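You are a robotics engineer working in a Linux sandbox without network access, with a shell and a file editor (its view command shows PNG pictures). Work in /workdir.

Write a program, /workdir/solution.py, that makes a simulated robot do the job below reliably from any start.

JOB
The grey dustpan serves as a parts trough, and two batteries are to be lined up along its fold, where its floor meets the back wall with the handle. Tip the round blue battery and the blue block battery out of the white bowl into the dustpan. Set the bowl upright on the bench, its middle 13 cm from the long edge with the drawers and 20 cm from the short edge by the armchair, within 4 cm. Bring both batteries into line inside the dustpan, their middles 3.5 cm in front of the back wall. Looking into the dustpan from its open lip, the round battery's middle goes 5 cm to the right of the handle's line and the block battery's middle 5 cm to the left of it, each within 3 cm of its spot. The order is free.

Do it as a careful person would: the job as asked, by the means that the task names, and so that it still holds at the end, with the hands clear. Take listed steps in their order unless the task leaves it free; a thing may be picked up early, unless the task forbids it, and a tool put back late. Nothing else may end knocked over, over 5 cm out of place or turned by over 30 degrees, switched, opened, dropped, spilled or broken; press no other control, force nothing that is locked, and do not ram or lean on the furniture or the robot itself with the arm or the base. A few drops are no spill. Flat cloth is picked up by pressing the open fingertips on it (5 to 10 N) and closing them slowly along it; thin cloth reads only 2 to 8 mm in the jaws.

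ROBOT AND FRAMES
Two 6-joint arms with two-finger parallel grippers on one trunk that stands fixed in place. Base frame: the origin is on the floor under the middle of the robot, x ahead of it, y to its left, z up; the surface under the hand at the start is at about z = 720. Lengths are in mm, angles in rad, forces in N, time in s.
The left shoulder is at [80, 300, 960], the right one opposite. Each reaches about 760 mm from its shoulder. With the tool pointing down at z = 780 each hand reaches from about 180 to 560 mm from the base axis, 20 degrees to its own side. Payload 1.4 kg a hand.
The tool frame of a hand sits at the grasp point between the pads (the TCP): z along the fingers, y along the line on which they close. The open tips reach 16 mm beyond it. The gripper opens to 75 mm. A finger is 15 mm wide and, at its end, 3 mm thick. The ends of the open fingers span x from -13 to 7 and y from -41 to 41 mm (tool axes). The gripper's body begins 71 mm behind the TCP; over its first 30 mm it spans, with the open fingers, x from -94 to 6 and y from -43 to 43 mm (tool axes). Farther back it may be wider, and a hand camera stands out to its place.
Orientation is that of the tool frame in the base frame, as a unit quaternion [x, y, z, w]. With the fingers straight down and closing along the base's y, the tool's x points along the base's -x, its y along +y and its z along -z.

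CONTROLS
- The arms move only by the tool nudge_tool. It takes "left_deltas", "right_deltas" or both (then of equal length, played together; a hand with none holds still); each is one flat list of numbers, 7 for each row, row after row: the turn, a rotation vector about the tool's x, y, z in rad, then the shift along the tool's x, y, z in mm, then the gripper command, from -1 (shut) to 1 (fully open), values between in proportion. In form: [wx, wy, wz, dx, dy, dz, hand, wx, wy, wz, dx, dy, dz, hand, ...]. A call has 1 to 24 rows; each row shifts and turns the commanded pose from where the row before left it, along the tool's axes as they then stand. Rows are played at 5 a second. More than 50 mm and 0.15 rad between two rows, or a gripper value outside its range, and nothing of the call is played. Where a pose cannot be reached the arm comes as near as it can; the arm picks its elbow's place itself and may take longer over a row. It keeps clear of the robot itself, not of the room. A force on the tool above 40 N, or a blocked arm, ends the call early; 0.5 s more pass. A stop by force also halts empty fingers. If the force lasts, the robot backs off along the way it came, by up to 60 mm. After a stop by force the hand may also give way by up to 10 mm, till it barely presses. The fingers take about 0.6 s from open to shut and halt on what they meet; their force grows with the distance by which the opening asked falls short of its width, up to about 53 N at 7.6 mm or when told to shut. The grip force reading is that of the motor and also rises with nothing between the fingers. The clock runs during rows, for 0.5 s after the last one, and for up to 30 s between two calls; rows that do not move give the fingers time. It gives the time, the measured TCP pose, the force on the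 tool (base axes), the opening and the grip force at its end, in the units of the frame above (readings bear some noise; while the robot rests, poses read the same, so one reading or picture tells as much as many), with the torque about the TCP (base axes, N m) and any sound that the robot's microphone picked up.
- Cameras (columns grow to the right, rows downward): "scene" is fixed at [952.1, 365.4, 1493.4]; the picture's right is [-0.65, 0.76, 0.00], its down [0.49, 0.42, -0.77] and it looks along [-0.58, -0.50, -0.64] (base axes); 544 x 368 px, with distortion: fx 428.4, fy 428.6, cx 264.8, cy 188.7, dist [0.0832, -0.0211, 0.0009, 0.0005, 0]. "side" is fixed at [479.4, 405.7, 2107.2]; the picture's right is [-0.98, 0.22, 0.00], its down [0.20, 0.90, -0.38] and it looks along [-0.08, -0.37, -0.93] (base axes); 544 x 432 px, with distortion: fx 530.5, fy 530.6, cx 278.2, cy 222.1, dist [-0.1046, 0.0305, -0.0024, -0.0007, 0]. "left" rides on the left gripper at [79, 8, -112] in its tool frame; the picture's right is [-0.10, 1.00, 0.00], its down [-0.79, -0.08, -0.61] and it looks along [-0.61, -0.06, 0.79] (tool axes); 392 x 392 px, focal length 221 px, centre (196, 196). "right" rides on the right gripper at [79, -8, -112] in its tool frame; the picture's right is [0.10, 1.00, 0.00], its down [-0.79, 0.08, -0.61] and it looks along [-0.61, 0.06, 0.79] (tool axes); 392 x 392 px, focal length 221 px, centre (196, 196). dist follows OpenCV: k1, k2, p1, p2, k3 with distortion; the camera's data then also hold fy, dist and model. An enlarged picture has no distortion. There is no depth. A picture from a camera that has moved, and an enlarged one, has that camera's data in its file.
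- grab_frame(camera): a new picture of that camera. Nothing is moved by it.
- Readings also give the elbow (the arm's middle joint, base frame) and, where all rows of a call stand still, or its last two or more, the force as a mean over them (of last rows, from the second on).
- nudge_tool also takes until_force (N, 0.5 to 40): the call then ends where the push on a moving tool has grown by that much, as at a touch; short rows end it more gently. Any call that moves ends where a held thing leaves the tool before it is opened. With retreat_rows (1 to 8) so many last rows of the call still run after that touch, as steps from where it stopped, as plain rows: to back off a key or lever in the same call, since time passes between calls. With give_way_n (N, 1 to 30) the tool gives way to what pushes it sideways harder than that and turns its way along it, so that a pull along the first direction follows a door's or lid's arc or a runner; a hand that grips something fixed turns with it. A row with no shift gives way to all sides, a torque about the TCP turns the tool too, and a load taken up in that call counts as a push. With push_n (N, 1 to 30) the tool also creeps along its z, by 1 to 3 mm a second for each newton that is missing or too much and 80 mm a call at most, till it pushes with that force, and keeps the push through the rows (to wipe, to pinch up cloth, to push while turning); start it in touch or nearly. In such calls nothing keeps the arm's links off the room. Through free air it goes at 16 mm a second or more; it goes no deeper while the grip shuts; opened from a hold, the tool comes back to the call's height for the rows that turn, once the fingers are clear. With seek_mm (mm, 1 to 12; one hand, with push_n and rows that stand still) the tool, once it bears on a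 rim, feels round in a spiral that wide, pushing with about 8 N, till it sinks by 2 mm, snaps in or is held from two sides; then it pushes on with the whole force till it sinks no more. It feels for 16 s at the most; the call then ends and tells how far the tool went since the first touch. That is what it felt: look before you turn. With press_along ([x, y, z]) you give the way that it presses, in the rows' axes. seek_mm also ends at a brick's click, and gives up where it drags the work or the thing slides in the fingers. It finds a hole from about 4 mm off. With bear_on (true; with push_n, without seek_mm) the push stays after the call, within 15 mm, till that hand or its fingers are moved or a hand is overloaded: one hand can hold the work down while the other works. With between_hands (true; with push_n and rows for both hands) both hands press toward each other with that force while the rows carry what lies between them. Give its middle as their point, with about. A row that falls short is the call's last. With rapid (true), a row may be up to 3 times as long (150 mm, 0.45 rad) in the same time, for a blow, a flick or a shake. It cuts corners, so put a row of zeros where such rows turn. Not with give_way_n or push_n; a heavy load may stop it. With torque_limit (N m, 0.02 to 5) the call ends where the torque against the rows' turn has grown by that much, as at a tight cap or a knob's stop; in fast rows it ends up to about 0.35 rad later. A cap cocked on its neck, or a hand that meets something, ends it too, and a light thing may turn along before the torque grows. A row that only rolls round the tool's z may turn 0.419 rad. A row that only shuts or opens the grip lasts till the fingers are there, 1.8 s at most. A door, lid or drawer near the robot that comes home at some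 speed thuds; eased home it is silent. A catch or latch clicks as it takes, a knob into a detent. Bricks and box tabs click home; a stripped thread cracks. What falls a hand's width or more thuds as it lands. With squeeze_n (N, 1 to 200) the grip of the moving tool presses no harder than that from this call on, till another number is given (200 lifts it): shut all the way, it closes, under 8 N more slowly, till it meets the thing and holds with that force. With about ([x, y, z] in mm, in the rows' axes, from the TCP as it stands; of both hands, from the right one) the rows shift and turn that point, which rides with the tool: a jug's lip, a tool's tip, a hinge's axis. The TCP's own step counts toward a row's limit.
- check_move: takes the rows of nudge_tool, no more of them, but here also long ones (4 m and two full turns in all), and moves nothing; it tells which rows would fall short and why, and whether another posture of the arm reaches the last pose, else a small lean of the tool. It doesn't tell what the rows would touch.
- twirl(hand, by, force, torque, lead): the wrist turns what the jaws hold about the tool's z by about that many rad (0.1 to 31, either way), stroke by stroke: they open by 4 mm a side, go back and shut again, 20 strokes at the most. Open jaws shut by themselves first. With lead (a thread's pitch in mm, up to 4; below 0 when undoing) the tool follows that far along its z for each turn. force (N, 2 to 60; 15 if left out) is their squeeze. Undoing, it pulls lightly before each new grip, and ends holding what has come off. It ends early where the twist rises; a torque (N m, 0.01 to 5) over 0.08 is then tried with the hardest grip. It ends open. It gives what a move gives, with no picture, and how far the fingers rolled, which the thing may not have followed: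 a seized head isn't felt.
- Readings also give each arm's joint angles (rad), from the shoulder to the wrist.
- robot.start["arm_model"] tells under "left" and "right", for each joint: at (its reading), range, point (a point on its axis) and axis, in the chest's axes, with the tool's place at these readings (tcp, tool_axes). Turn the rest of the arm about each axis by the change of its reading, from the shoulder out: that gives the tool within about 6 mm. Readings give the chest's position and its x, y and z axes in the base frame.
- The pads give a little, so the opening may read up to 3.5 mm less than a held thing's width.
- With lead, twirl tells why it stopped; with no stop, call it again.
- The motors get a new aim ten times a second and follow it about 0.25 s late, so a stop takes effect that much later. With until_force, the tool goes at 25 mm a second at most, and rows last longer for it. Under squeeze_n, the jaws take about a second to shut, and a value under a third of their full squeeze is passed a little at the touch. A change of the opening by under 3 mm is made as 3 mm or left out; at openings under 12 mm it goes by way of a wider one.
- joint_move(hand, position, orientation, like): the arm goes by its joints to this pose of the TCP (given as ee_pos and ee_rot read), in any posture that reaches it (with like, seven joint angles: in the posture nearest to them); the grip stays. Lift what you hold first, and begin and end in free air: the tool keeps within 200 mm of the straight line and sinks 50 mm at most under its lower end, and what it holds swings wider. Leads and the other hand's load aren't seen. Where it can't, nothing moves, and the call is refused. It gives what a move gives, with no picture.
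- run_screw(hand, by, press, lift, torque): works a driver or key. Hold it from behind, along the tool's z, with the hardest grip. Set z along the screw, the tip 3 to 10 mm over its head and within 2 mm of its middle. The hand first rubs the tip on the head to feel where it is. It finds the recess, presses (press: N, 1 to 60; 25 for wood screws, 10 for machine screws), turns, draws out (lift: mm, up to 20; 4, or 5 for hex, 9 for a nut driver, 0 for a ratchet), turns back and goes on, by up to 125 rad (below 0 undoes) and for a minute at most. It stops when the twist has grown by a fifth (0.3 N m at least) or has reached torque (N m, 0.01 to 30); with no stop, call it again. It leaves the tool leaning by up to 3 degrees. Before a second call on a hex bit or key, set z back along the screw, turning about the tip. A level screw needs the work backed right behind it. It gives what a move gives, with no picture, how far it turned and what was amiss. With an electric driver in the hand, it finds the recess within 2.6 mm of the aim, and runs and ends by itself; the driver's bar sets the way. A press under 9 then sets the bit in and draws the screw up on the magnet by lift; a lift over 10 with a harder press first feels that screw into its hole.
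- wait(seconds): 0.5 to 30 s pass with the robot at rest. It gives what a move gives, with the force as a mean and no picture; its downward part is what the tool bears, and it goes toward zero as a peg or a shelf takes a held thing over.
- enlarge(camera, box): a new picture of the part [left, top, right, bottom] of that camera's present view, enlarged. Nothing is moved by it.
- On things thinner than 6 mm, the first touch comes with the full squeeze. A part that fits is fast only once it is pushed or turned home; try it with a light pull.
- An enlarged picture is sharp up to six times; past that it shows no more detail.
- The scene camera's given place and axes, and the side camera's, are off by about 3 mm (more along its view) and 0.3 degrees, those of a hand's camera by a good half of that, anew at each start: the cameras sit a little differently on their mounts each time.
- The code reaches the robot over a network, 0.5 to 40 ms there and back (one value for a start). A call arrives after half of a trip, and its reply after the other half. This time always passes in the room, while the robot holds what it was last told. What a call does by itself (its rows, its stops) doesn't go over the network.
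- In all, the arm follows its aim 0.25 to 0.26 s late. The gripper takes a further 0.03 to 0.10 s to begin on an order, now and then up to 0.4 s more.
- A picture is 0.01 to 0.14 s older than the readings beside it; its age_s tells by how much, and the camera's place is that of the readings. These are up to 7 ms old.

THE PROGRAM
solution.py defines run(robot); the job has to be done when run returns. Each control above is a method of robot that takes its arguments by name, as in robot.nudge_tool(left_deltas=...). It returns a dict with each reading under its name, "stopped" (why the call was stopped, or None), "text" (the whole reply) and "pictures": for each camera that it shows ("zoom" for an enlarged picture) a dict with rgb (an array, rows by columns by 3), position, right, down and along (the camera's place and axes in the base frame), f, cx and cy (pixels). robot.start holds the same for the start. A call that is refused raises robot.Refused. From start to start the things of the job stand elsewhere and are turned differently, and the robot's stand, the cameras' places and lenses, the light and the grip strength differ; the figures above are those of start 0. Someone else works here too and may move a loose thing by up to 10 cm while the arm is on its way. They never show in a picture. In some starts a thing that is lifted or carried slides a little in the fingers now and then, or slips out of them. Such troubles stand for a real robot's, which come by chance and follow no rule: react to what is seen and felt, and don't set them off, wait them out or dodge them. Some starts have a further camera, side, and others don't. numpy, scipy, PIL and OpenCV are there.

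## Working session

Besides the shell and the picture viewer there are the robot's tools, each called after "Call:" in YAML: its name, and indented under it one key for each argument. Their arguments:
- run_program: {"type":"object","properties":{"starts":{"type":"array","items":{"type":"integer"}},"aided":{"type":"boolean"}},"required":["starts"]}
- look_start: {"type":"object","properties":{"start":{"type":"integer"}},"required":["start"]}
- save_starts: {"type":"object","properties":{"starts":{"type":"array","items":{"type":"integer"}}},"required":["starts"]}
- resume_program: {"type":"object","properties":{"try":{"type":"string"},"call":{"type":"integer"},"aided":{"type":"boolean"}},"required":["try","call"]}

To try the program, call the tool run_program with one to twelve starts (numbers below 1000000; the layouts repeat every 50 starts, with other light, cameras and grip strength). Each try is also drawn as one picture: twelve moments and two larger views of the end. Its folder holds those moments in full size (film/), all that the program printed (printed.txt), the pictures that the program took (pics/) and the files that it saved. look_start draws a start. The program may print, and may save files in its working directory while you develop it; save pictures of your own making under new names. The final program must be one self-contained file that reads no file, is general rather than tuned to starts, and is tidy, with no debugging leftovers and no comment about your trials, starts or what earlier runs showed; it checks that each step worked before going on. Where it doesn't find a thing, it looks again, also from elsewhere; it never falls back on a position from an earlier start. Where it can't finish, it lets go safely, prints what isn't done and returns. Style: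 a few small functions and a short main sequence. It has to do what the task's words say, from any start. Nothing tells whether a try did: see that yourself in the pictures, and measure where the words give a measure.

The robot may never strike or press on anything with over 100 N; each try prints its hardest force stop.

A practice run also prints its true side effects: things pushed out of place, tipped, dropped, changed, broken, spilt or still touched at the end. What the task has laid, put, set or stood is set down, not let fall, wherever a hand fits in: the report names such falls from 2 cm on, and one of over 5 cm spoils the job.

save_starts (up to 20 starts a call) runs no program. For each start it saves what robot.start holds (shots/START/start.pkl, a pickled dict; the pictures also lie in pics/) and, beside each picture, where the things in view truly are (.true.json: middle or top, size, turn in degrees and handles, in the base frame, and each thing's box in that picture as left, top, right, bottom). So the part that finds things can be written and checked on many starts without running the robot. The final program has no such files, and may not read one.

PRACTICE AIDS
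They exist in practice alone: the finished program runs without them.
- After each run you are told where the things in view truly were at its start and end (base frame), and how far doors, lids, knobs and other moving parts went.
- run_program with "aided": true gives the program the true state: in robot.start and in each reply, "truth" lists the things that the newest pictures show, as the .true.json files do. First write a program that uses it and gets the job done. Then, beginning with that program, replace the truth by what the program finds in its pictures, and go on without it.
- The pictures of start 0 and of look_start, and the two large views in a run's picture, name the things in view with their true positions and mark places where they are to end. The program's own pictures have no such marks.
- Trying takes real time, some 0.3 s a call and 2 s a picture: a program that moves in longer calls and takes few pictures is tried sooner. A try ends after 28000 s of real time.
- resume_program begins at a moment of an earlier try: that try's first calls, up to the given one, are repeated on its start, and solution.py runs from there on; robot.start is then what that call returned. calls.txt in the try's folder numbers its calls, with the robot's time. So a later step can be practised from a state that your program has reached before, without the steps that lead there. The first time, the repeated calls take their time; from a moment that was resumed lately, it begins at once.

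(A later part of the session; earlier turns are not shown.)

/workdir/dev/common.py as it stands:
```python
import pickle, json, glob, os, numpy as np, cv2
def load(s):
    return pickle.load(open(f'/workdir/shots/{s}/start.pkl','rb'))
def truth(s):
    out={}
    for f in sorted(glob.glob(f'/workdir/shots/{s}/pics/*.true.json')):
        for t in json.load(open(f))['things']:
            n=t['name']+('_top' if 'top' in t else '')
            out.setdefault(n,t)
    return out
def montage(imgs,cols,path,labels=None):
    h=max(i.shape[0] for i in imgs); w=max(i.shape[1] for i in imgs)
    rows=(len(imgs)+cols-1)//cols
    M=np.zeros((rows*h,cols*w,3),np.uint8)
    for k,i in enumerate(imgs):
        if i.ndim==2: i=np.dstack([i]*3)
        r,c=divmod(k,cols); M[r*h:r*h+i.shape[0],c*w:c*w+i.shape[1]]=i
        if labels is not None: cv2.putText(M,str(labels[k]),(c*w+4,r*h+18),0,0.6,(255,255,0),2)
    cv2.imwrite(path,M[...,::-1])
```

View /workdir/dev/m_scene0.png

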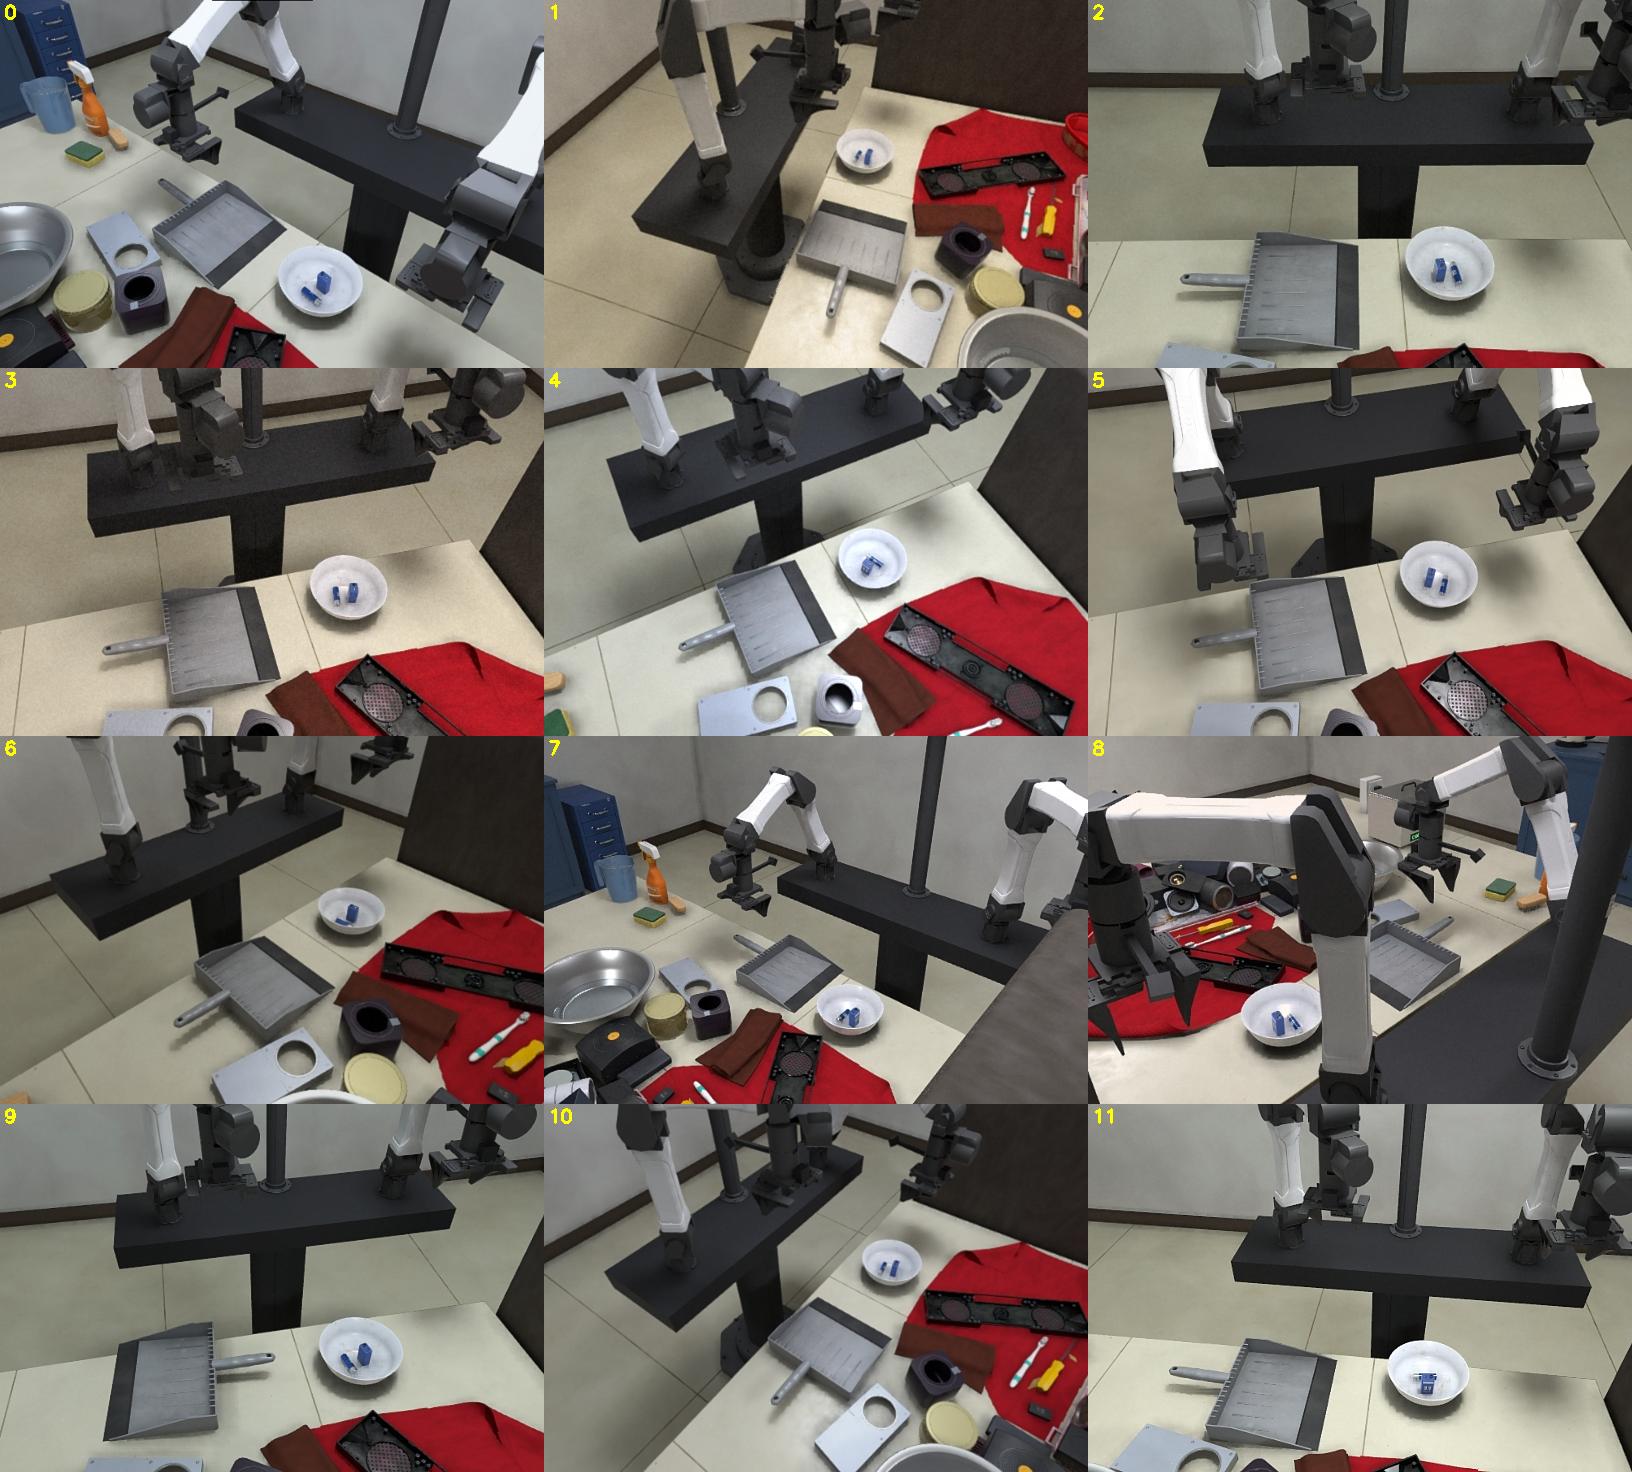

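```bash
cd /workdir/dev && python3 -c "
from common import *
S=[0,1,2,5,7,8,9,18,23,32,33,34]
montage([load(s)['pictures']['side']['rgb'] for s in S],4,f'm_side0.png',list(S))
S=[1,5,9,18,23,32]
montage([load(s)['pictures'][c]['rgb'] for s in S for c in ('right','left')],4,f'm_hand0.png',[s for s in S for c in (0,1)])
for s in range(40):
    d=load(s); print(s,[ (c,d['pictures'][c]['position'].round().tolist(),d['pictures'][c]['f'],d['pictures'][c].get('model'),d['pictures'][c]['rgb'].shape[:2]) for c in ('scene','side') if c in d['pictures']], d['pictures']['left']['f'], d['left_ee_pos'])
"

```

```text
0 [('scene', [952.0, 365.0, 1493.0], 428.4, 'radial', (368, 544)), ('side', [479.0, 406.0, 2107.0], 530.5, 'radial', (432, 544))] 221.2 [399.4, 301.4, 885.6]
1 [('scene', [467.0, -777.0, 1551.0], 367.6, 'radial', (368, 544)), ('side', [528.0, -350.0, 2181.0], 524.8, 'radial', (432, 544))] 221.2 [315.9, 299.8, 1032.7]
2 [('scene', [1028.0, -94.0, 1568.0], 496.0, 'radial', (368, 544)), ('side', [322.0, -163.0, 1845.0], 471.2, 'radial', (432, 544))] 221.2 [306.1, 300.0, 1032.1]
3 [('scene', [972.0, -219.0, 1607.0], 454.6, 'radial', (368, 544)), ('side', [436.0, 248.0, 1796.0], 449.7, 'radial', (432, 544))] 221.2 [304.7, 302.4, 1032.8]
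4 [('scene', [842.0, -284.0, 1688.0], 409.7, 'radial', (368, 544)), ('side', [195.0, -217.0, 1822.0], 495.7, 'radial', (432, 544))] 221.2 [305.8, 299.9, 1033.3]
5 [('scene', [953.0, -187.0, 1670.0], 463.3, 'radial', (368, 544)), ('side', [222.0, -173.0, 1824.0], 523.2, 'radial', (432, 544))] 221.2 [397.2, 300.0, 885.7]
6 [('scene', [919.0, -614.0, 1412.0], 397.6, 'radial', (368, 544)), ('side', [564.0, 8.0, 1828.0], 530.5, 'radial', (432, 544))] 221.2 [305.6, 299.5, 1033.6]
7 [('scene', [1304.0, 653.0, 1633.0], 496.0, 'radial', (368, 544)), ('side', [266.0, 13.0, 1912.0], 351.0, 'radial', (432, 544))] 221.2 [201.5, 504.8, 1032.5]
8 [('scene', [-261.0, 619.0, 1453.0], 496.0, 'radial', (368, 544)), ('side', [291.0, -58.0, 1900.0], 370.1, 'radial', (432, 544))] 221.2 [242.8, 475.0, 1033.5]
9 [('scene', [1093.0, -253.0, 1523.0], 465.6, 'radial', (368, 544)), ('side', [526.0, -146.0, 1857.0], 406.8, 'radial', (432, 544))] 221.2 [305.4, 299.9, 1033.4]
10 [('scene', [721.0, -649.0, 1543.0], 368.8, 'radial', (368, 544)), ('side', [470.0, -442.0, 2140.0], 530.5, 'radial', (432, 544))] 221.2 [398.2, 299.7, 884.8]
11 [('scene', [1093.0, -1.0, 1511.0], 463.4, 'radial', (368, 544)), ('side', [451.0, -190.0, 1870.0], 407.2, 'radial', (432, 544))] 221.2 [305.1, 300.9, 1033.3]
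12 [('scene', [982.0, -168.0, 1648.0], 469.9, 'radial', (368, 544)), ('side', [529.0, -369.0, 2164.0], 530.5, 'radial', (432, 544))] 221.2 [399.2, 299.7, 884.7]
13 [('scene', [758.0, 286.0, 1686.0], 407.4, 'radial', (368, 544)), ('side', [534.0, -350.0, 1792.0], 402.8, 'radial', (432, 544))] 221.2 [306.3, 300.0, 1033.5]
14 [('scene', [968.0, -310.0, 1572.0], 446.5, 'radial', (368, 544)), ('side', [753.0, 38.0, 2140.0], 530.5, 'radial', (432, 544))] 221.2 [306.2, 300.4, 1033.1]
15 [('scene', [1083.0, -144.0, 1537.0], 496.0, 'radial', (368, 544)), ('side', [373.0, -402.0, 1818.0], 414.4, 'radial', (432, 544))] 221.2 [306.4, 300.2, 1032.7]
16 [('scene', [945.0, 650.0, 1457.0], 467.5, 'radial', (368, 544)), ('side', [339.0, -69.0, 1889.0], 435.5, 'radial', (432, 544))] 221.2 [260.9, 463.7, 1031.1]
17 [('scene', [898.0, -15.0, 1671.0], 496.0, 'radial', (368, 544)), ('side', [211.0, -53.0, 1840.0], 530.5, 'radial', (432, 544))] 221.2 [398.7, 302.1, 885.3]
18 [('scene', [591.0, 420.0, 1688.0], 407.3, 'radial', (368, 544)), ('side', [702.0, -94.0, 2180.0], 530.5, 'radial', (432, 544))] 221.2 [306.5, 299.9, 1033.6]
19 [('scene', [884.0, 245.0, 1625.0], 429.8, 'radial', (368, 544)), ('side', [700.0, -120.0, 2157.0], 530.5, 'radial', (432, 544))] 221.2 [394.1, 300.3, 891.6]
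20 [('scene', [910.0, 482.0, 1501.0], 397.9, 'radial', (368, 544)), ('side', [523.0, -42.0, 1842.0], 487.8, 'radial', (432, 544))] 221.2 [397.2, 298.6, 885.6]
21 [('scene', [852.0, -422.0, 1626.0], 389.1, 'radial', (368, 544)), ('side', [455.0, 91.0, 1836.0], 479.4, 'radial', (432, 544))] 221.2 [305.6, 300.2, 1033.2]
22 [('scene', [619.0, -820.0, 1458.0], 383.8, 'radial', (368, 544)), ('side', [640.0, -258.0, 2183.0], 530.5, 'radial', (432, 544))] 221.2 [306.3, 298.7, 1033.1]
23 [('scene', [978.0, 869.0, 1788.0], 496.0, 'radial', (368, 544)), ('side', [328.0, 91.0, 1899.0], 480.1, 'radial', (432, 544))] 221.2 [248.8, 471.2, 1031.9]
24 [('scene', [1034.0, -78.0, 1488.0], 492.6, 'radial', (368, 544)), ('side', [222.0, -185.0, 1825.0], 501.9, 'radial', (432, 544))] 221.2 [398.2, 297.4, 885.6]
25 [('scene', [1073.0, 77.0, 1500.0], 479.2, 'radial', (368, 544)), ('side', [592.0, -294.0, 1795.0], 420.8, 'radial', (432, 544))] 221.2 [309.7, 299.9, 1032.7]
26 [('scene', [1202.0, 2.0, 1398.0], 496.0, 'radial', (368, 544)), ('side', [694.0, 128.0, 1789.0], 472.9, 'radial', (432, 544))] 221.2 [397.9, 299.8, 884.6]
27 [('scene', [1077.0, -183.0, 1430.0], 486.0, 'radial', (368, 544)), ('side', [327.0, 248.0, 1799.0], 448.2, 'radial', (432, 544))] 221.2 [397.7, 301.5, 885.3]
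28 [('scene', [805.0, -450.0, 1606.0], 408.2, 'radial', (368, 544)), ('side', [508.0, -126.0, 2189.0], 530.5, 'radial', (432, 544))] 221.2 [305.8, 299.9, 1033.1]
29 [('scene', [1080.0, -183.0, 1497.0], 472.6, 'radial', (368, 544)), ('side', [472.0, -299.0, 1816.0], 402.4, 'radial', (432, 544))] 221.2 [305.4, 301.8, 1032.1]
30 [('scene', [320.0, -807.0, 1528.0], 415.9, 'radial', (368, 544)), ('side', [224.0, -233.0, 1850.0], 481.1, 'radial', (432, 544))] 221.2 [304.6, 302.6, 1032.6]
31 [('scene', [1045.0, 73.0, 1536.0], 482.0, 'radial', (368, 544)), ('side', [574.0, -250.0, 1810.0], 435.3, 'radial', (432, 544))] 221.2 [302.6, 300.3, 1032.3]
32 [('scene', [675.0, 464.0, 1610.0], 355.1, 'radial', (368, 544)), ('side', [434.0, 78.0, 2161.0], 530.5, 'radial', (432, 544))] 221.2 [277.3, 185.5, 1033.3]
33 [('scene', [998.0, -269.0, 1943.0], 496.0, 'radial', (368, 544)), ('side', [32.0, 196.0, 2109.0], 530.5, 'radial', (432, 544))] 221.2 [397.6, 302.9, 884.7]
34 [('scene', [1311.0, 260.0, 1652.0], 496.0, 'radial', (368, 544)), ('side', [96.0, -96.0, 1855.0], 530.5, 'radial', (432, 544))] 221.2 [397.9, 300.9, 884.7]
35 [('scene', [1232.0, 70.0, 1894.0], 496.0, 'radial', (368, 544)), ('side', [596.0, 208.0, 1793.0], 449.4, 'radial', (432, 544))] 221.2 [397.4, 299.8, 885.1]
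36 [('scene', [725.0, 347.0, 1683.0], 418.4, 'radial', (368, 544)), ('side', [657.0, -305.0, 1801.0], 416.2, 'radial', (432, 544))] 221.2 [306.7, 301.0, 1033.2]
37 [('scene', [898.0, -322.0, 1584.0], 427.1, 'radial', (368, 544)), ('side', [510.0, 262.0, 1765.0], 435.1, 'radial', (432, 544))] 221.2 [303.2, 300.1, 1031.7]
38 [('scene', [892.0, -143.0, 1683.0], 482.7, 'radial', (368, 544)), ('side', [394.0, -204.0, 2196.0], 515.8, 'radial', (432, 544))] 221.2 [305.5, 300.1, 1033.3]
39 [('scene', [732.0, 437.0, 1628.0], 379.8, 'radial', (368, 544)), ('side', [536.0, -294.0, 2160.0], 530.5, 'radial', (432, 544))] 221.2 [234.4, 138.0, 1034.3]
```

View /workdir/dev/m_side0.png

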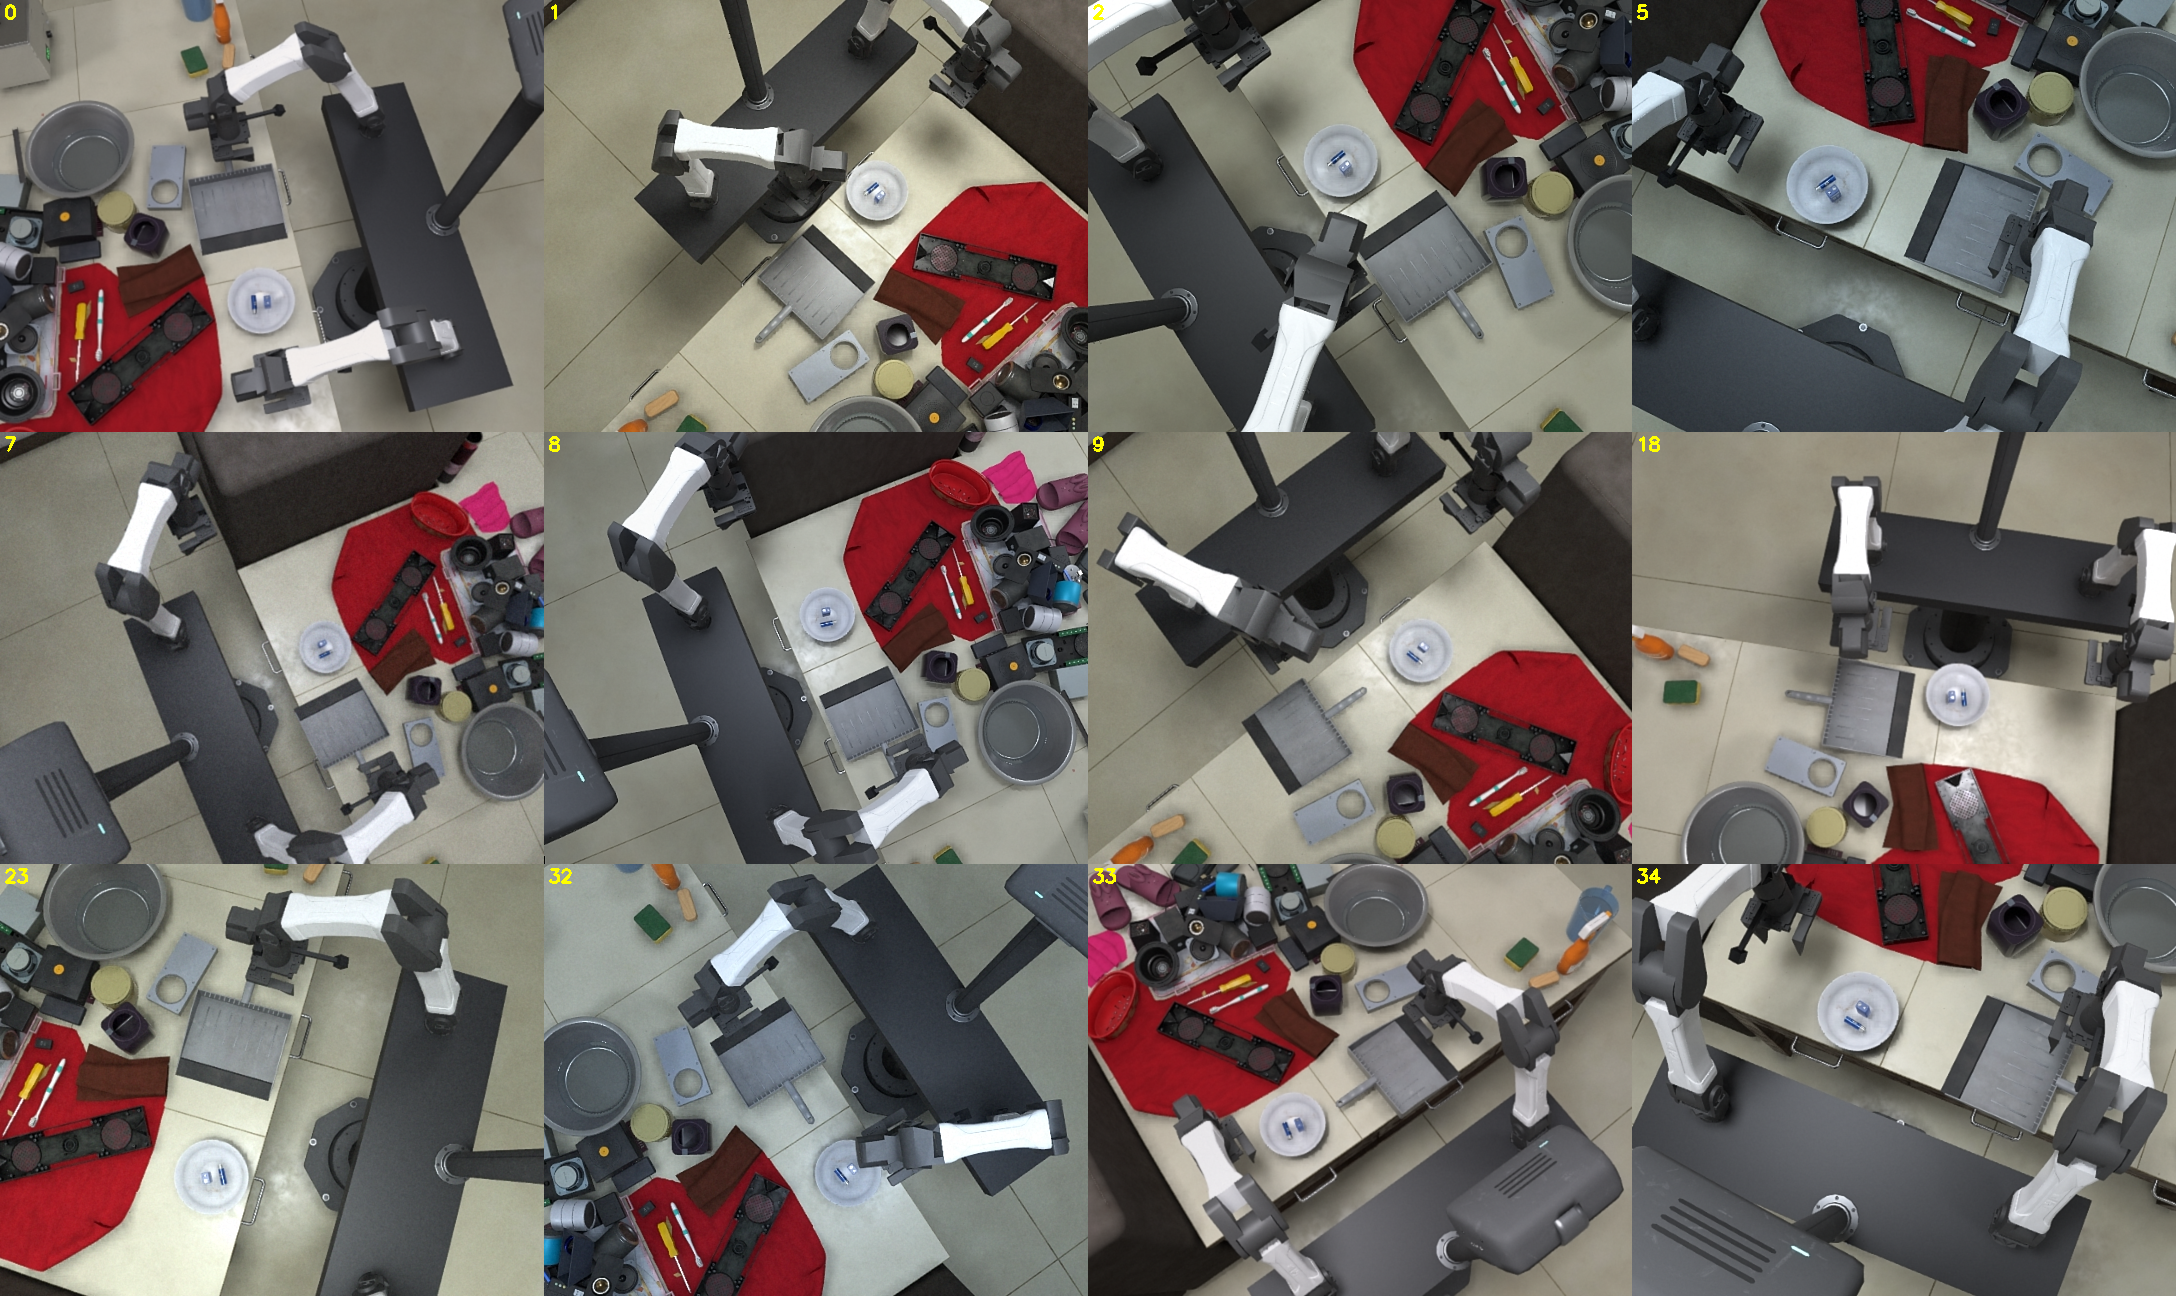

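View /workdir/dev/m_hand0.png

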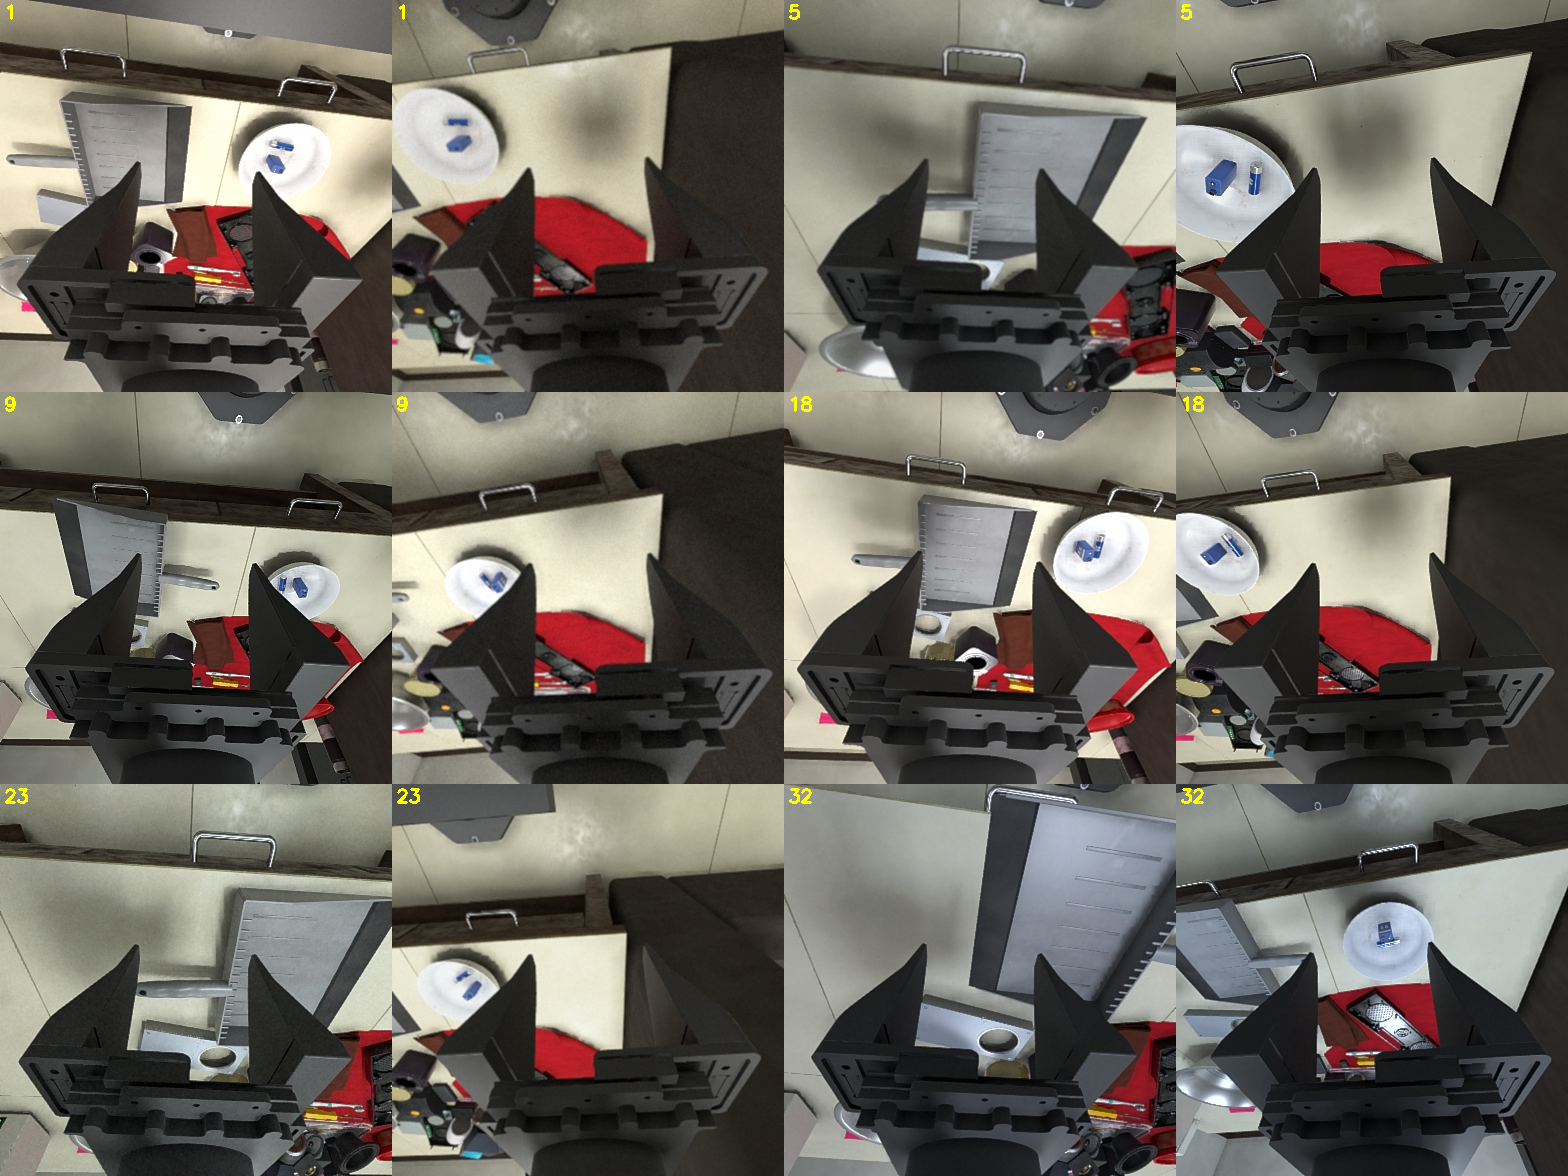

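```bash
cd /workdir && cat > dev/probe_head.py <<'EOF'
import pickle, numpy as np
from scipy.spatial.transform import Rotation as Rot
LOG=[]
def keep(tag,r):
    LOG.append((tag,r)); pickle.dump(LOG,open('log.pkl','wb')); return r
def pose(r,h): return np.array(r[h+'_ee_pos'],float),Rot.from_quat(r[h+'_ee_rot']).as_matrix()
def frame(lean,az,yaw):
    "tool leaning by lean toward azimuth az, yawed"
    R0=np.diag([-1.,1,-1])
    return Rot.from_rotvec(np.radians(lean)*np.array([np.sin(np.radians(az)),-np.cos(np.radians(az)),0])).as_matrix()@Rot.from_euler('z',yaw,degrees=True).as_matrix()@R0
class Arm:
    def __init__(s,robot,h):
        s.robot,s.h=robot,h; s.p,s.R=pose(robot.start,h); s.g=1.0; s.r=robot.start
    def go(s,p,R=None,g=None,step=30,turn=0.12,hold=0,**kw):
        p=np.array(p,float); R=s.R if R is None else R; g=s.g if g is None else g
        w=Rot.from_matrix(s.R.T@R).as_rotvec()
        n=max(1,int(np.ceil(max(np.linalg.norm(p-s.p)/step,np.linalg.norm(w)/turn))))
        rows=[];Rc=s.R
        for i in range(n):
            rows.append([*(w/n),*(Rc.T@(p-s.p)/n),g]); Rc=Rc@Rot.from_rotvec(w/n).as_matrix()
        rows+=[[0]*6+[g]]*hold
        for i in range(0,len(rows),24):
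            s.r=s.robot.nudge_tool(**{s.h+'_deltas':[float(v) for r in rows[i:i+24] for v in r]},**kw)
        s.p,s.R,s.g=p,R,g
        q,Q=pose(s.r,s.h)
        print(s.h,'t',s.r['time'],'cmd',p.round(1),'err',(q-p).round(1),np.degrees(Rot.from_matrix(Q@R.T).as_rotvec()).round(1),'F',s.r[s.h+'_contact_force'],'w',s.r[s.h+'_width'],'q',s.r[s.h+'_joint angles'],s.r['stopped'],list(s.r.get('pictures',{})))
        return s.r
def project(c,P):
    d=np.array(P,float)-c['position']; z=d@c['along']; x=d@c['right']/z; y=d@c['down']/z
    if 'dist' in c:
        k1,k2,p1,p2,k3=c['dist']; r2=x*x+y*y; k=1+k1*r2+k2*r2**2+k3*r2**3
        x,y=x*k+2*p1*x*y+p2*(r2+2*x*x),y*k+p1*(r2+2*y*y)+2*p2*x*y
    return np.stack([c['f']*x+c['cx'],c.get('fy',c['f'])*y+c['cy']],-1)
def zoom(robot,cam,P,half):
    c=robot.start['pictures'][cam]; u=project(c,P); h=half*c['f']/np.linalg.norm(np.array(P)-c['position'])
    H,W=c['rgb'].shape[:2]
    return robot.enlarge(camera=cam,box=[int(max(0,u[0]-h)),int(max(0,u[1]-h)),int(min(W,u[0]+h)),int(min(H,u[1]+h))])
def thing(r,name):
    return next(t for t in r['truth'] if t['name']==name and 'centre' in t)
EOF
cat dev/probe_head.py > solution.py && cat >> solution.py <<'EOF'
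def run(robot):
    print([k for k in robot.start], [m for m in dir(robot) if not m.startswith('_')])
    b=thing(robot.start,'bowl')['centre']; p=thing(robot.start,'dustpan')['centre']
    for cam in ('scene','side'):
        r=keep('bowl_'+cam,zoom(robot,cam,b,110))
        r=keep('pan_'+cam,zoom(robot,cam,p,200))
    print(r['text']); print([k for k in r]); print({k:(v if k!='rgb' else v.shape) for k,v in r['pictures']['zoom'].items()})
    R=Arm(robot,'right'); L=Arm(robot,'left')
    r=R.go([380,-250,950],frame(0,0,0)); print(r['text']); keep('m',r)
    for i in range(3): R.go(R.p)
    keep('h',robot.grab_frame(camera='right'))
    for tag,pp,RR in [('a',[440,-230,900],frame(0,0,0)),('b',[440,-200,860],frame(15,-90,-80)),('c',[440,-250,860],frame(15,90,80)),('d',[350,-230,800],frame(40,0,0)),('e',[360,-60,850],frame(30,45,45)),('f',[330,-40,790],frame(65,45,45))]:
        R.go(pp,RR,hold=2)
        keep(tag,robot.grab_frame(camera='right'))
    r=robot.check_move(right_deltas=[0,0,0,0,0,500,1]); print(r)
    r=keep('z',robot.enlarge(camera='right',box=[96,60,296,260]))
    print({k:(v if k!='rgb' else v.shape) for k,v in r['pictures']['zoom'].items()})
EOF
```

```text
(no output)
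```

Call:
run_program:
  starts: [2]
  aided: true

```text
start 2: the program ran to its end; ended at 23 s after 24 calls; force stops 0; side effects: none; picture: runs/003_start2/film.png
truly, at the start (base frame, mm): bowl middle [423.0, 91.0, 751.0], turned 7.0 degrees; dustpan middle [460.0, -258.0, 752.0], turned 90.0 degrees; aa battery middle [421.0, 111.0, 732.0], turned 7.0 degrees; dustpan top [460.0, -220.0, 725.0], turned 90.0 degrees; block battery middle [425.0, 76.0, 749.0], turned 7.0 degrees
truly, at the end (base frame, mm): bowl middle [423.0, 91.0, 751.0], turned 7.0 degrees; dustpan middle [460.0, -258.0, 752.0], turned 90.0 degrees; aa battery middle [421.0, 111.0, 732.0], turned 7.0 degrees; dustpan top [460.0, -220.0, 725.0], turned 90.0 degrees; block battery middle [425.0, 76.0, 749.0], turned 7.0 degrees; left bench drawer middle [498.0, 168.0, 586.0], slid to 0.0 (shut 0.0, open 330.0); middle bench drawer middle [498.0, -295.0, 586.0], slid to 0.0 (shut 0.0, open 330.0); towel middle [703.0, -41.0, 730.0], its own corners [[802.0, 46.0, 724.0], [818.0, -102.0, 723.0], [607.0, -127.0, 723.0], [583.0, -28.0, 724.0]], 43% lying open; speaker cabinet middle [715.0, -158.0, 760.0], turned -122.0 degrees; speaker panel middle [642.0, -340.0, 732.0], turned -102.0 degrees
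truly, parts that move: middle bench drawer slides from 0 (shut) to 330 (open) mm: 0 at the start, 0 to 0 on the way, 0 at the end; left bench drawer slides from 0 (shut) to 330 (open) mm: 0 at the start, 0 to 0 on the way, 0 at the end
.5 -0.6] F [-2.4, -2.9, -0.2] w 74.9 q [0.656, 0.262, 0.0, 2.119, 0.232, 1.515, -0.105] None []
right t 23.3 cmd [330. -40. 790.] err [2.5 1.7 3.7] [ 0.1 -0.3  0.2] F [1.4, 0.2, 1.8] w 74.9 q [0.752, 0.546, 0.0, 2.752, -1.295, 1.539, -0.017] None []
{'stopped': None, 'text': 'right hand would fall short: row 1 (row 1: the arm is stretched; short by 138.0 mm and 0.0 rad; no clear posture reaches the last pose from here)', 'right hand would fall short': 'row 1 (row 1: the arm is stretched; short by 138.0 mm and 0.0 rad; no clear posture reaches the last pose from here)', 'truth': [{'name': 'bowl', 'centre': [423.0, 91.0, 751.0], 'size': [172.0, 172.0, 61.0], 'yaw': 7.0, 'tilt': 0, 'foot_top_z': [720.0, 781.0]}, {'name': 'dustpan', 'centre': [460.0, -258.0, 752.0], 'size': [343.0, 245.0, 64.0], 'yaw': 90.0, 'tilt': 0, 'foot_top_z': [720.0, 784.0], 'handles': [[460.0, -377.0, 769.0]]}, {'name': 'aa battery', 'centre': [421.0, 111.0, 732.0], 'size': [50.0, 14.0, 15.0], 'yaw': 7.0, 'tilt': 0, 'foot_top_z': [725.0, 739.0]}, {'name': 'dustpan', 'top': [460.0, -220.0, 725.0], 'size': [143.0, 202.0], 'yaw': 90.0}, {'name': 'block battery', 'centre': [425.0, 76.0, 749.0], 'size': [26.0, 18.0, 48.0], 'yaw': 7.0, 'tilt': 0, 'foot_top_z': [725.0, 773.0]}, {'name': 'left bench drawer', 'centre': [498.0, 168.0, 586.0], 'handles': [[294.0, 168.0, 610.0]], 'moves': 'slides', 'axis': [-1.0, 0.0, 0.0], 'now': 0.0, 'shut_open': [0.0, 330.0]}, {'name': 'middle bench drawer', 'centre': [498.0, -295.0, 586.0], 'handles': [[294.0, -295.0, 610.0]], 'moves': 'slides',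 'axis': [-1.0, 0.0, 0.0], 'now': 0.0, 'shut_open': [0.0, 330.0]}, {'name': 'towel', 'centre': [703.0, -41.0, 730.0], 'corners': [[818.0, -102.0, 723.0], [802.0, 46.0, 724.0], [583.0, -28.0, 724.0], [607.0, -127.0, 723.0]], 'top_z': 744.0, 'own_corners': [[802.0, 46.0, 724.0], [818.0, -102.0, 723.0], [607.0, -127.0, 723.0], [583.0, -28.0, 724.0]], 'lies_open': 0.43}, {'name': 'speaker cabinet', 'centre': [715.0, -158.0, 760.0], 'size': [92.0, 92.0, 80.0], 'yaw': -122.0, 'tilt': 0, 'foot_top_z': [720.0, 800.0]}, {'name': 'speaker panel', 'centre': [642.0, -340.0, 732.0], 'size': [200.0, 98.0, 24.0], 'yaw': -102.0, 'tilt': 0, 'foot_top_z': [720.0, 744.0]}], 'pictures': {}}
{'position': array([ 243.7, -140.1,  767.9]), 'right': array([-0.7348,  0.6721, -0.091 ]), 'down': array([-0.2152, -0.1038,  0.971 ]), 'along': array([0.6432, 0.7332, 0.2208]), 'f': 433.6, 'cx': 196.0, 'cy': 266.6, 'age_s': 0.033, 'rgb': (392, 392, 3)}
```

```bash
cd /workdir && ls runs/003_start2 runs/003_start2/pics; cut -c1-700 runs/003_start2/printed.txt | head -70; cat runs/003_start2/calls.txt | cut -c1-200 | head -8
```

```text
runs/003_start2:
calls.txt
film
film.png
log.pkl
pics
printed.txt
solution.py

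runs/003_start2/pics:
000_left.json
000_left.png
000_right.json
000_right.png
000_scene.json
000_scene.png
000_side.json
000_side.png
001_zoom.json
001_zoom.png
002_zoom.json
002_zoom.png
003_zoom.json
003_zoom.png
004_zoom.json
004_zoom.png
009_right.json
009_right.png
012_right.json
012_right.png
014_right.json
014_right.png
018_right.json
018_right.png
020_right.json
020_right.png
023_right.json
023_right.png
025_right.json
025_right.png
027_zoom.json
027_zoom.png
['stopped', 'text', 'time', 'left_ee_pos', 'left_ee_rot', 'left_contact_force', 'left_wrist_torque', 'left_width', 'left_grip_force', 'left_joint angles', 'left_elbow', 'right_ee_pos', 'right_ee_rot', 'right_contact_force', 'right_wrist_torque', 'right_width', 'right_grip_force', 'right_joint angles', 'right_elbow', 'chest position', 'chest axes', 'truth', 'pictures', 'arm_model'] ['Refused', 'start']
2.49 times; it has an f, cx and cy of its own
['stopped', 'text', '2.49 times; it has an f, cx and cy of its own', 'truth', 'pictures']
{'position': array([ 322.5, -162.7, 1845.4]), 'right': array([ 0.8285, -0.56  ,  0.    ]), 'down': array([-0.5564, -0.8232, -0.1125]), 'along': array([ 0.063 ,  0.0932, -0.9936]), 'f': 1174.2, 'cx': 88.5, 'cy': 80.5, 'age_s': 0.026, 'rgb': (435, 544, 3)}
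right t 2.0 cmd [ 380. -250.  950.] err [-3.6 -5.2  1.7] [-0.3  0.1 -0.1] F [-6.5, 0.2, -2.7] w 74.9 q [0.127, 0.356, 0.0, 1.517, 1.272, 1.578, 0.129] None []
time: 2.0
left_ee_pos: [306.1, 299.9, 1032.1]
left_ee_rot: [0.005, 1.0, 0.003, 0.001]
left_contact_force: [0.8, 0.5, -0.8]
left_wrist_torque: [-0.01, 0.04, -0.03]
left_width: 74.9
left_grip_force: 0.0
left_joint angles: [0.005, 0.086, 0.0, 1.527, 1.527, 1.576, -0.005]
left_elbow: [102.0, 300.0, 1223.2]
right_ee_pos: [376.4, -255.2, 951.7]
right_ee_rot: [0.001, 1.0, -0.003, -0.001]
right_contact_force: [-6.5, 0.2, -2.7]
right_wrist_torque: [-0.08, -0.02, -0.05]
right_width: 74.9
right_grip_force: 0.1
right_joint angles: [0.127, 0.356, 0.0, 1.517, 1.272, 1.578, 0.129]
right_elbow: [171.0, -286.2, 1207.1]
right joints allow a turn about the tool's z of: [1.92, -2.269]
chest position: [-0.2, -0.1, 959.9]
chest axes: [[1.0, 0.0, 0.0], [0.0, 1.0, 0.0], [0.0, 0.0, 1.0]]
right t 2.8 cmd [ 380. -250.  950.] err [-3.6 -5.4  1.7] [-0.5  0.1 -0.2] F [-4.3, -1.0, -1.6] w 74.9 q [0.126, 0.356, 0.0, 1.517, 1.271, 1.578, 0.129] None []
right t 3.5 cmd [ 380. -250.  950.] err [-3.5 -5.4  1.7] [-0.5  0.1 -0.2] F [-4.9, -0.1, -1.0] w 74.9 q [0.126, 0.356, 0.0, 1.517, 1.271, 1.578, 0.129] None []
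right t 4.2 cmd [ 380. -250.  950.] err [-3.5 -5.4  1.7] [-0.5  0.1 -0.2] F [-5.2, -0.4, -2.1] w 74.9 q [0.126, 0.356, 0.0, 1.517, 1.271, 1.578, 0.129] None []
right t 5.7 cmd [ 440. -230.  900.] err [-2.3 -3.4  2.8] [-0.3 -0.1  0.1] F [-5.0, -0.7, -0.4] w 74.9 q [0.159, 0.634, 0.0, 1.295, 1.213, 1.578, 0.157] None []
right t 9.1 cmd [ 440. -200.  860.] err [1.  0.  0.4] [0.5 0.1 0. ] F [-0.2, -0.8, 0.5] w 74.9 q [0.25, 0.583, 0.0, 1.527, 1.098, 1.815, 1.653] None []
right t 15.3 cmd [ 440. -250.  860.] err [-1.9 -0.3  1.5] [-0.3 -0.1 -0.2] F [-4.6, -0.8, -1.2] w 74.9 q [0.127, 0.506, 0.0, 1.642, 0.956, 1.318, -1.26] None []
right t 18.9 cmd [ 350. -230.  800.] err [ 0.9 -0.2 -1. ] [0.2 0.6 0.2] F [2.7, 0.1, -1.0] w 74.9 q [0.305, 0.089, 0.0, 2.7, -0.312, 1.758, 0.236] None []
right t 21.2 cmd [360. -60. 850.] err [ 1.8 -1.7 -0.5] [ 0.1 -0.5 -0.6] F [-2.4, -2.9, -0.2] w 74.9 q [0.656, 0.262, 0.0, 2.119, 0.232, 1.515, -0.105] None []
right t 23.3 cmd [330. -40. 790.] err [2.5 1.7 3.7] [ 0.1 -0.3  0.2] F [1.4, 0.2, 1.8] w 74.9 q [0.752, 0.546, 0.0, 2.752, -1.295, 1.539, -0.017] None []
{'stopped': None, 'text': 'right hand would fall short: row 1 (row 1: the arm is stretched; short by 138.0 mm and 0.0 rad; no clear posture reaches the last pose from here)', 'right hand would fall short': 'row 1 (row 1: the arm is stretched; short by 138.0 mm and 0.0 rad; no clear posture reaches the last pose from here)', 'truth': [{'name': 'bowl', 'centre': [423.0, 91.0, 751.0], 'size': [172.0, 172.0, 61.0], 'yaw': 7.0, 'tilt': 0, 'foot_top_z': [720.0, 781.0]}, {'name': 'dustpan', 'centre': [460.0, -258.0, 752.0], 'size': [343.0, 245.0, 64.0], 'yaw': 90.0, 'tilt': 0, 'foot_top_z': [720.0, 784.0], 'handles': [[460.0, -377.0, 769.0]]}, {'name': 'aa battery', 'centre': [421.0, 111.0, 732.0],
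{'position': array([ 243.7, -140.1,  767.9]), 'right': array([-0.7348,  0.6721, -0.091 ]), 'down': array([-0.2152, -0.1038,  0.971 ]), 'along': array([0.6432, 0.7332, 0.2208]), 'f': 433.6, 'cx': 196.0, 'cy': 266.6, 'age_s': 0.033, 'rgb': (392, 392, 3)}
1 0.1 s enlarge
2 0.1 s enlarge
3 0.1 s enlarge
4 0.1 s enlarge
5 2.0 s nudge_tool
6 2.8 s nudge_tool
7 3.5 s nudge_tool
8 4.2 s nudge_tool
```

```bash
cd /workdir/dev && python3 -c "
from common import *
L=pickle.load(open('../runs/003_start2/log.pkl','rb'))
ims=[(t,p['rgb']) for t,r in L for p in r['pictures'].values()]
print([(t,i.shape) for t,i in ims])
montage([i for t,i in ims[:4]],2,'a.png',[t for t,i in ims[:4]])
montage([i for t,i in ims[4:]],4,'b.png',[t for t,i in ims[4:]])
"
```

```text
[('bowl_scene', (371, 544, 3)), ('pan_scene', (371, 544, 3)), ('bowl_side', (435, 544, 3)), ('pan_side', (435, 544, 3)), ('h', (392, 392, 3)), ('a', (392, 392, 3)), ('b', (392, 392, 3)), ('c', (392, 392, 3)), ('d', (392, 392, 3)), ('e', (392, 392, 3)), ('f', (392, 392, 3)), ('z', (392, 392, 3))]
```

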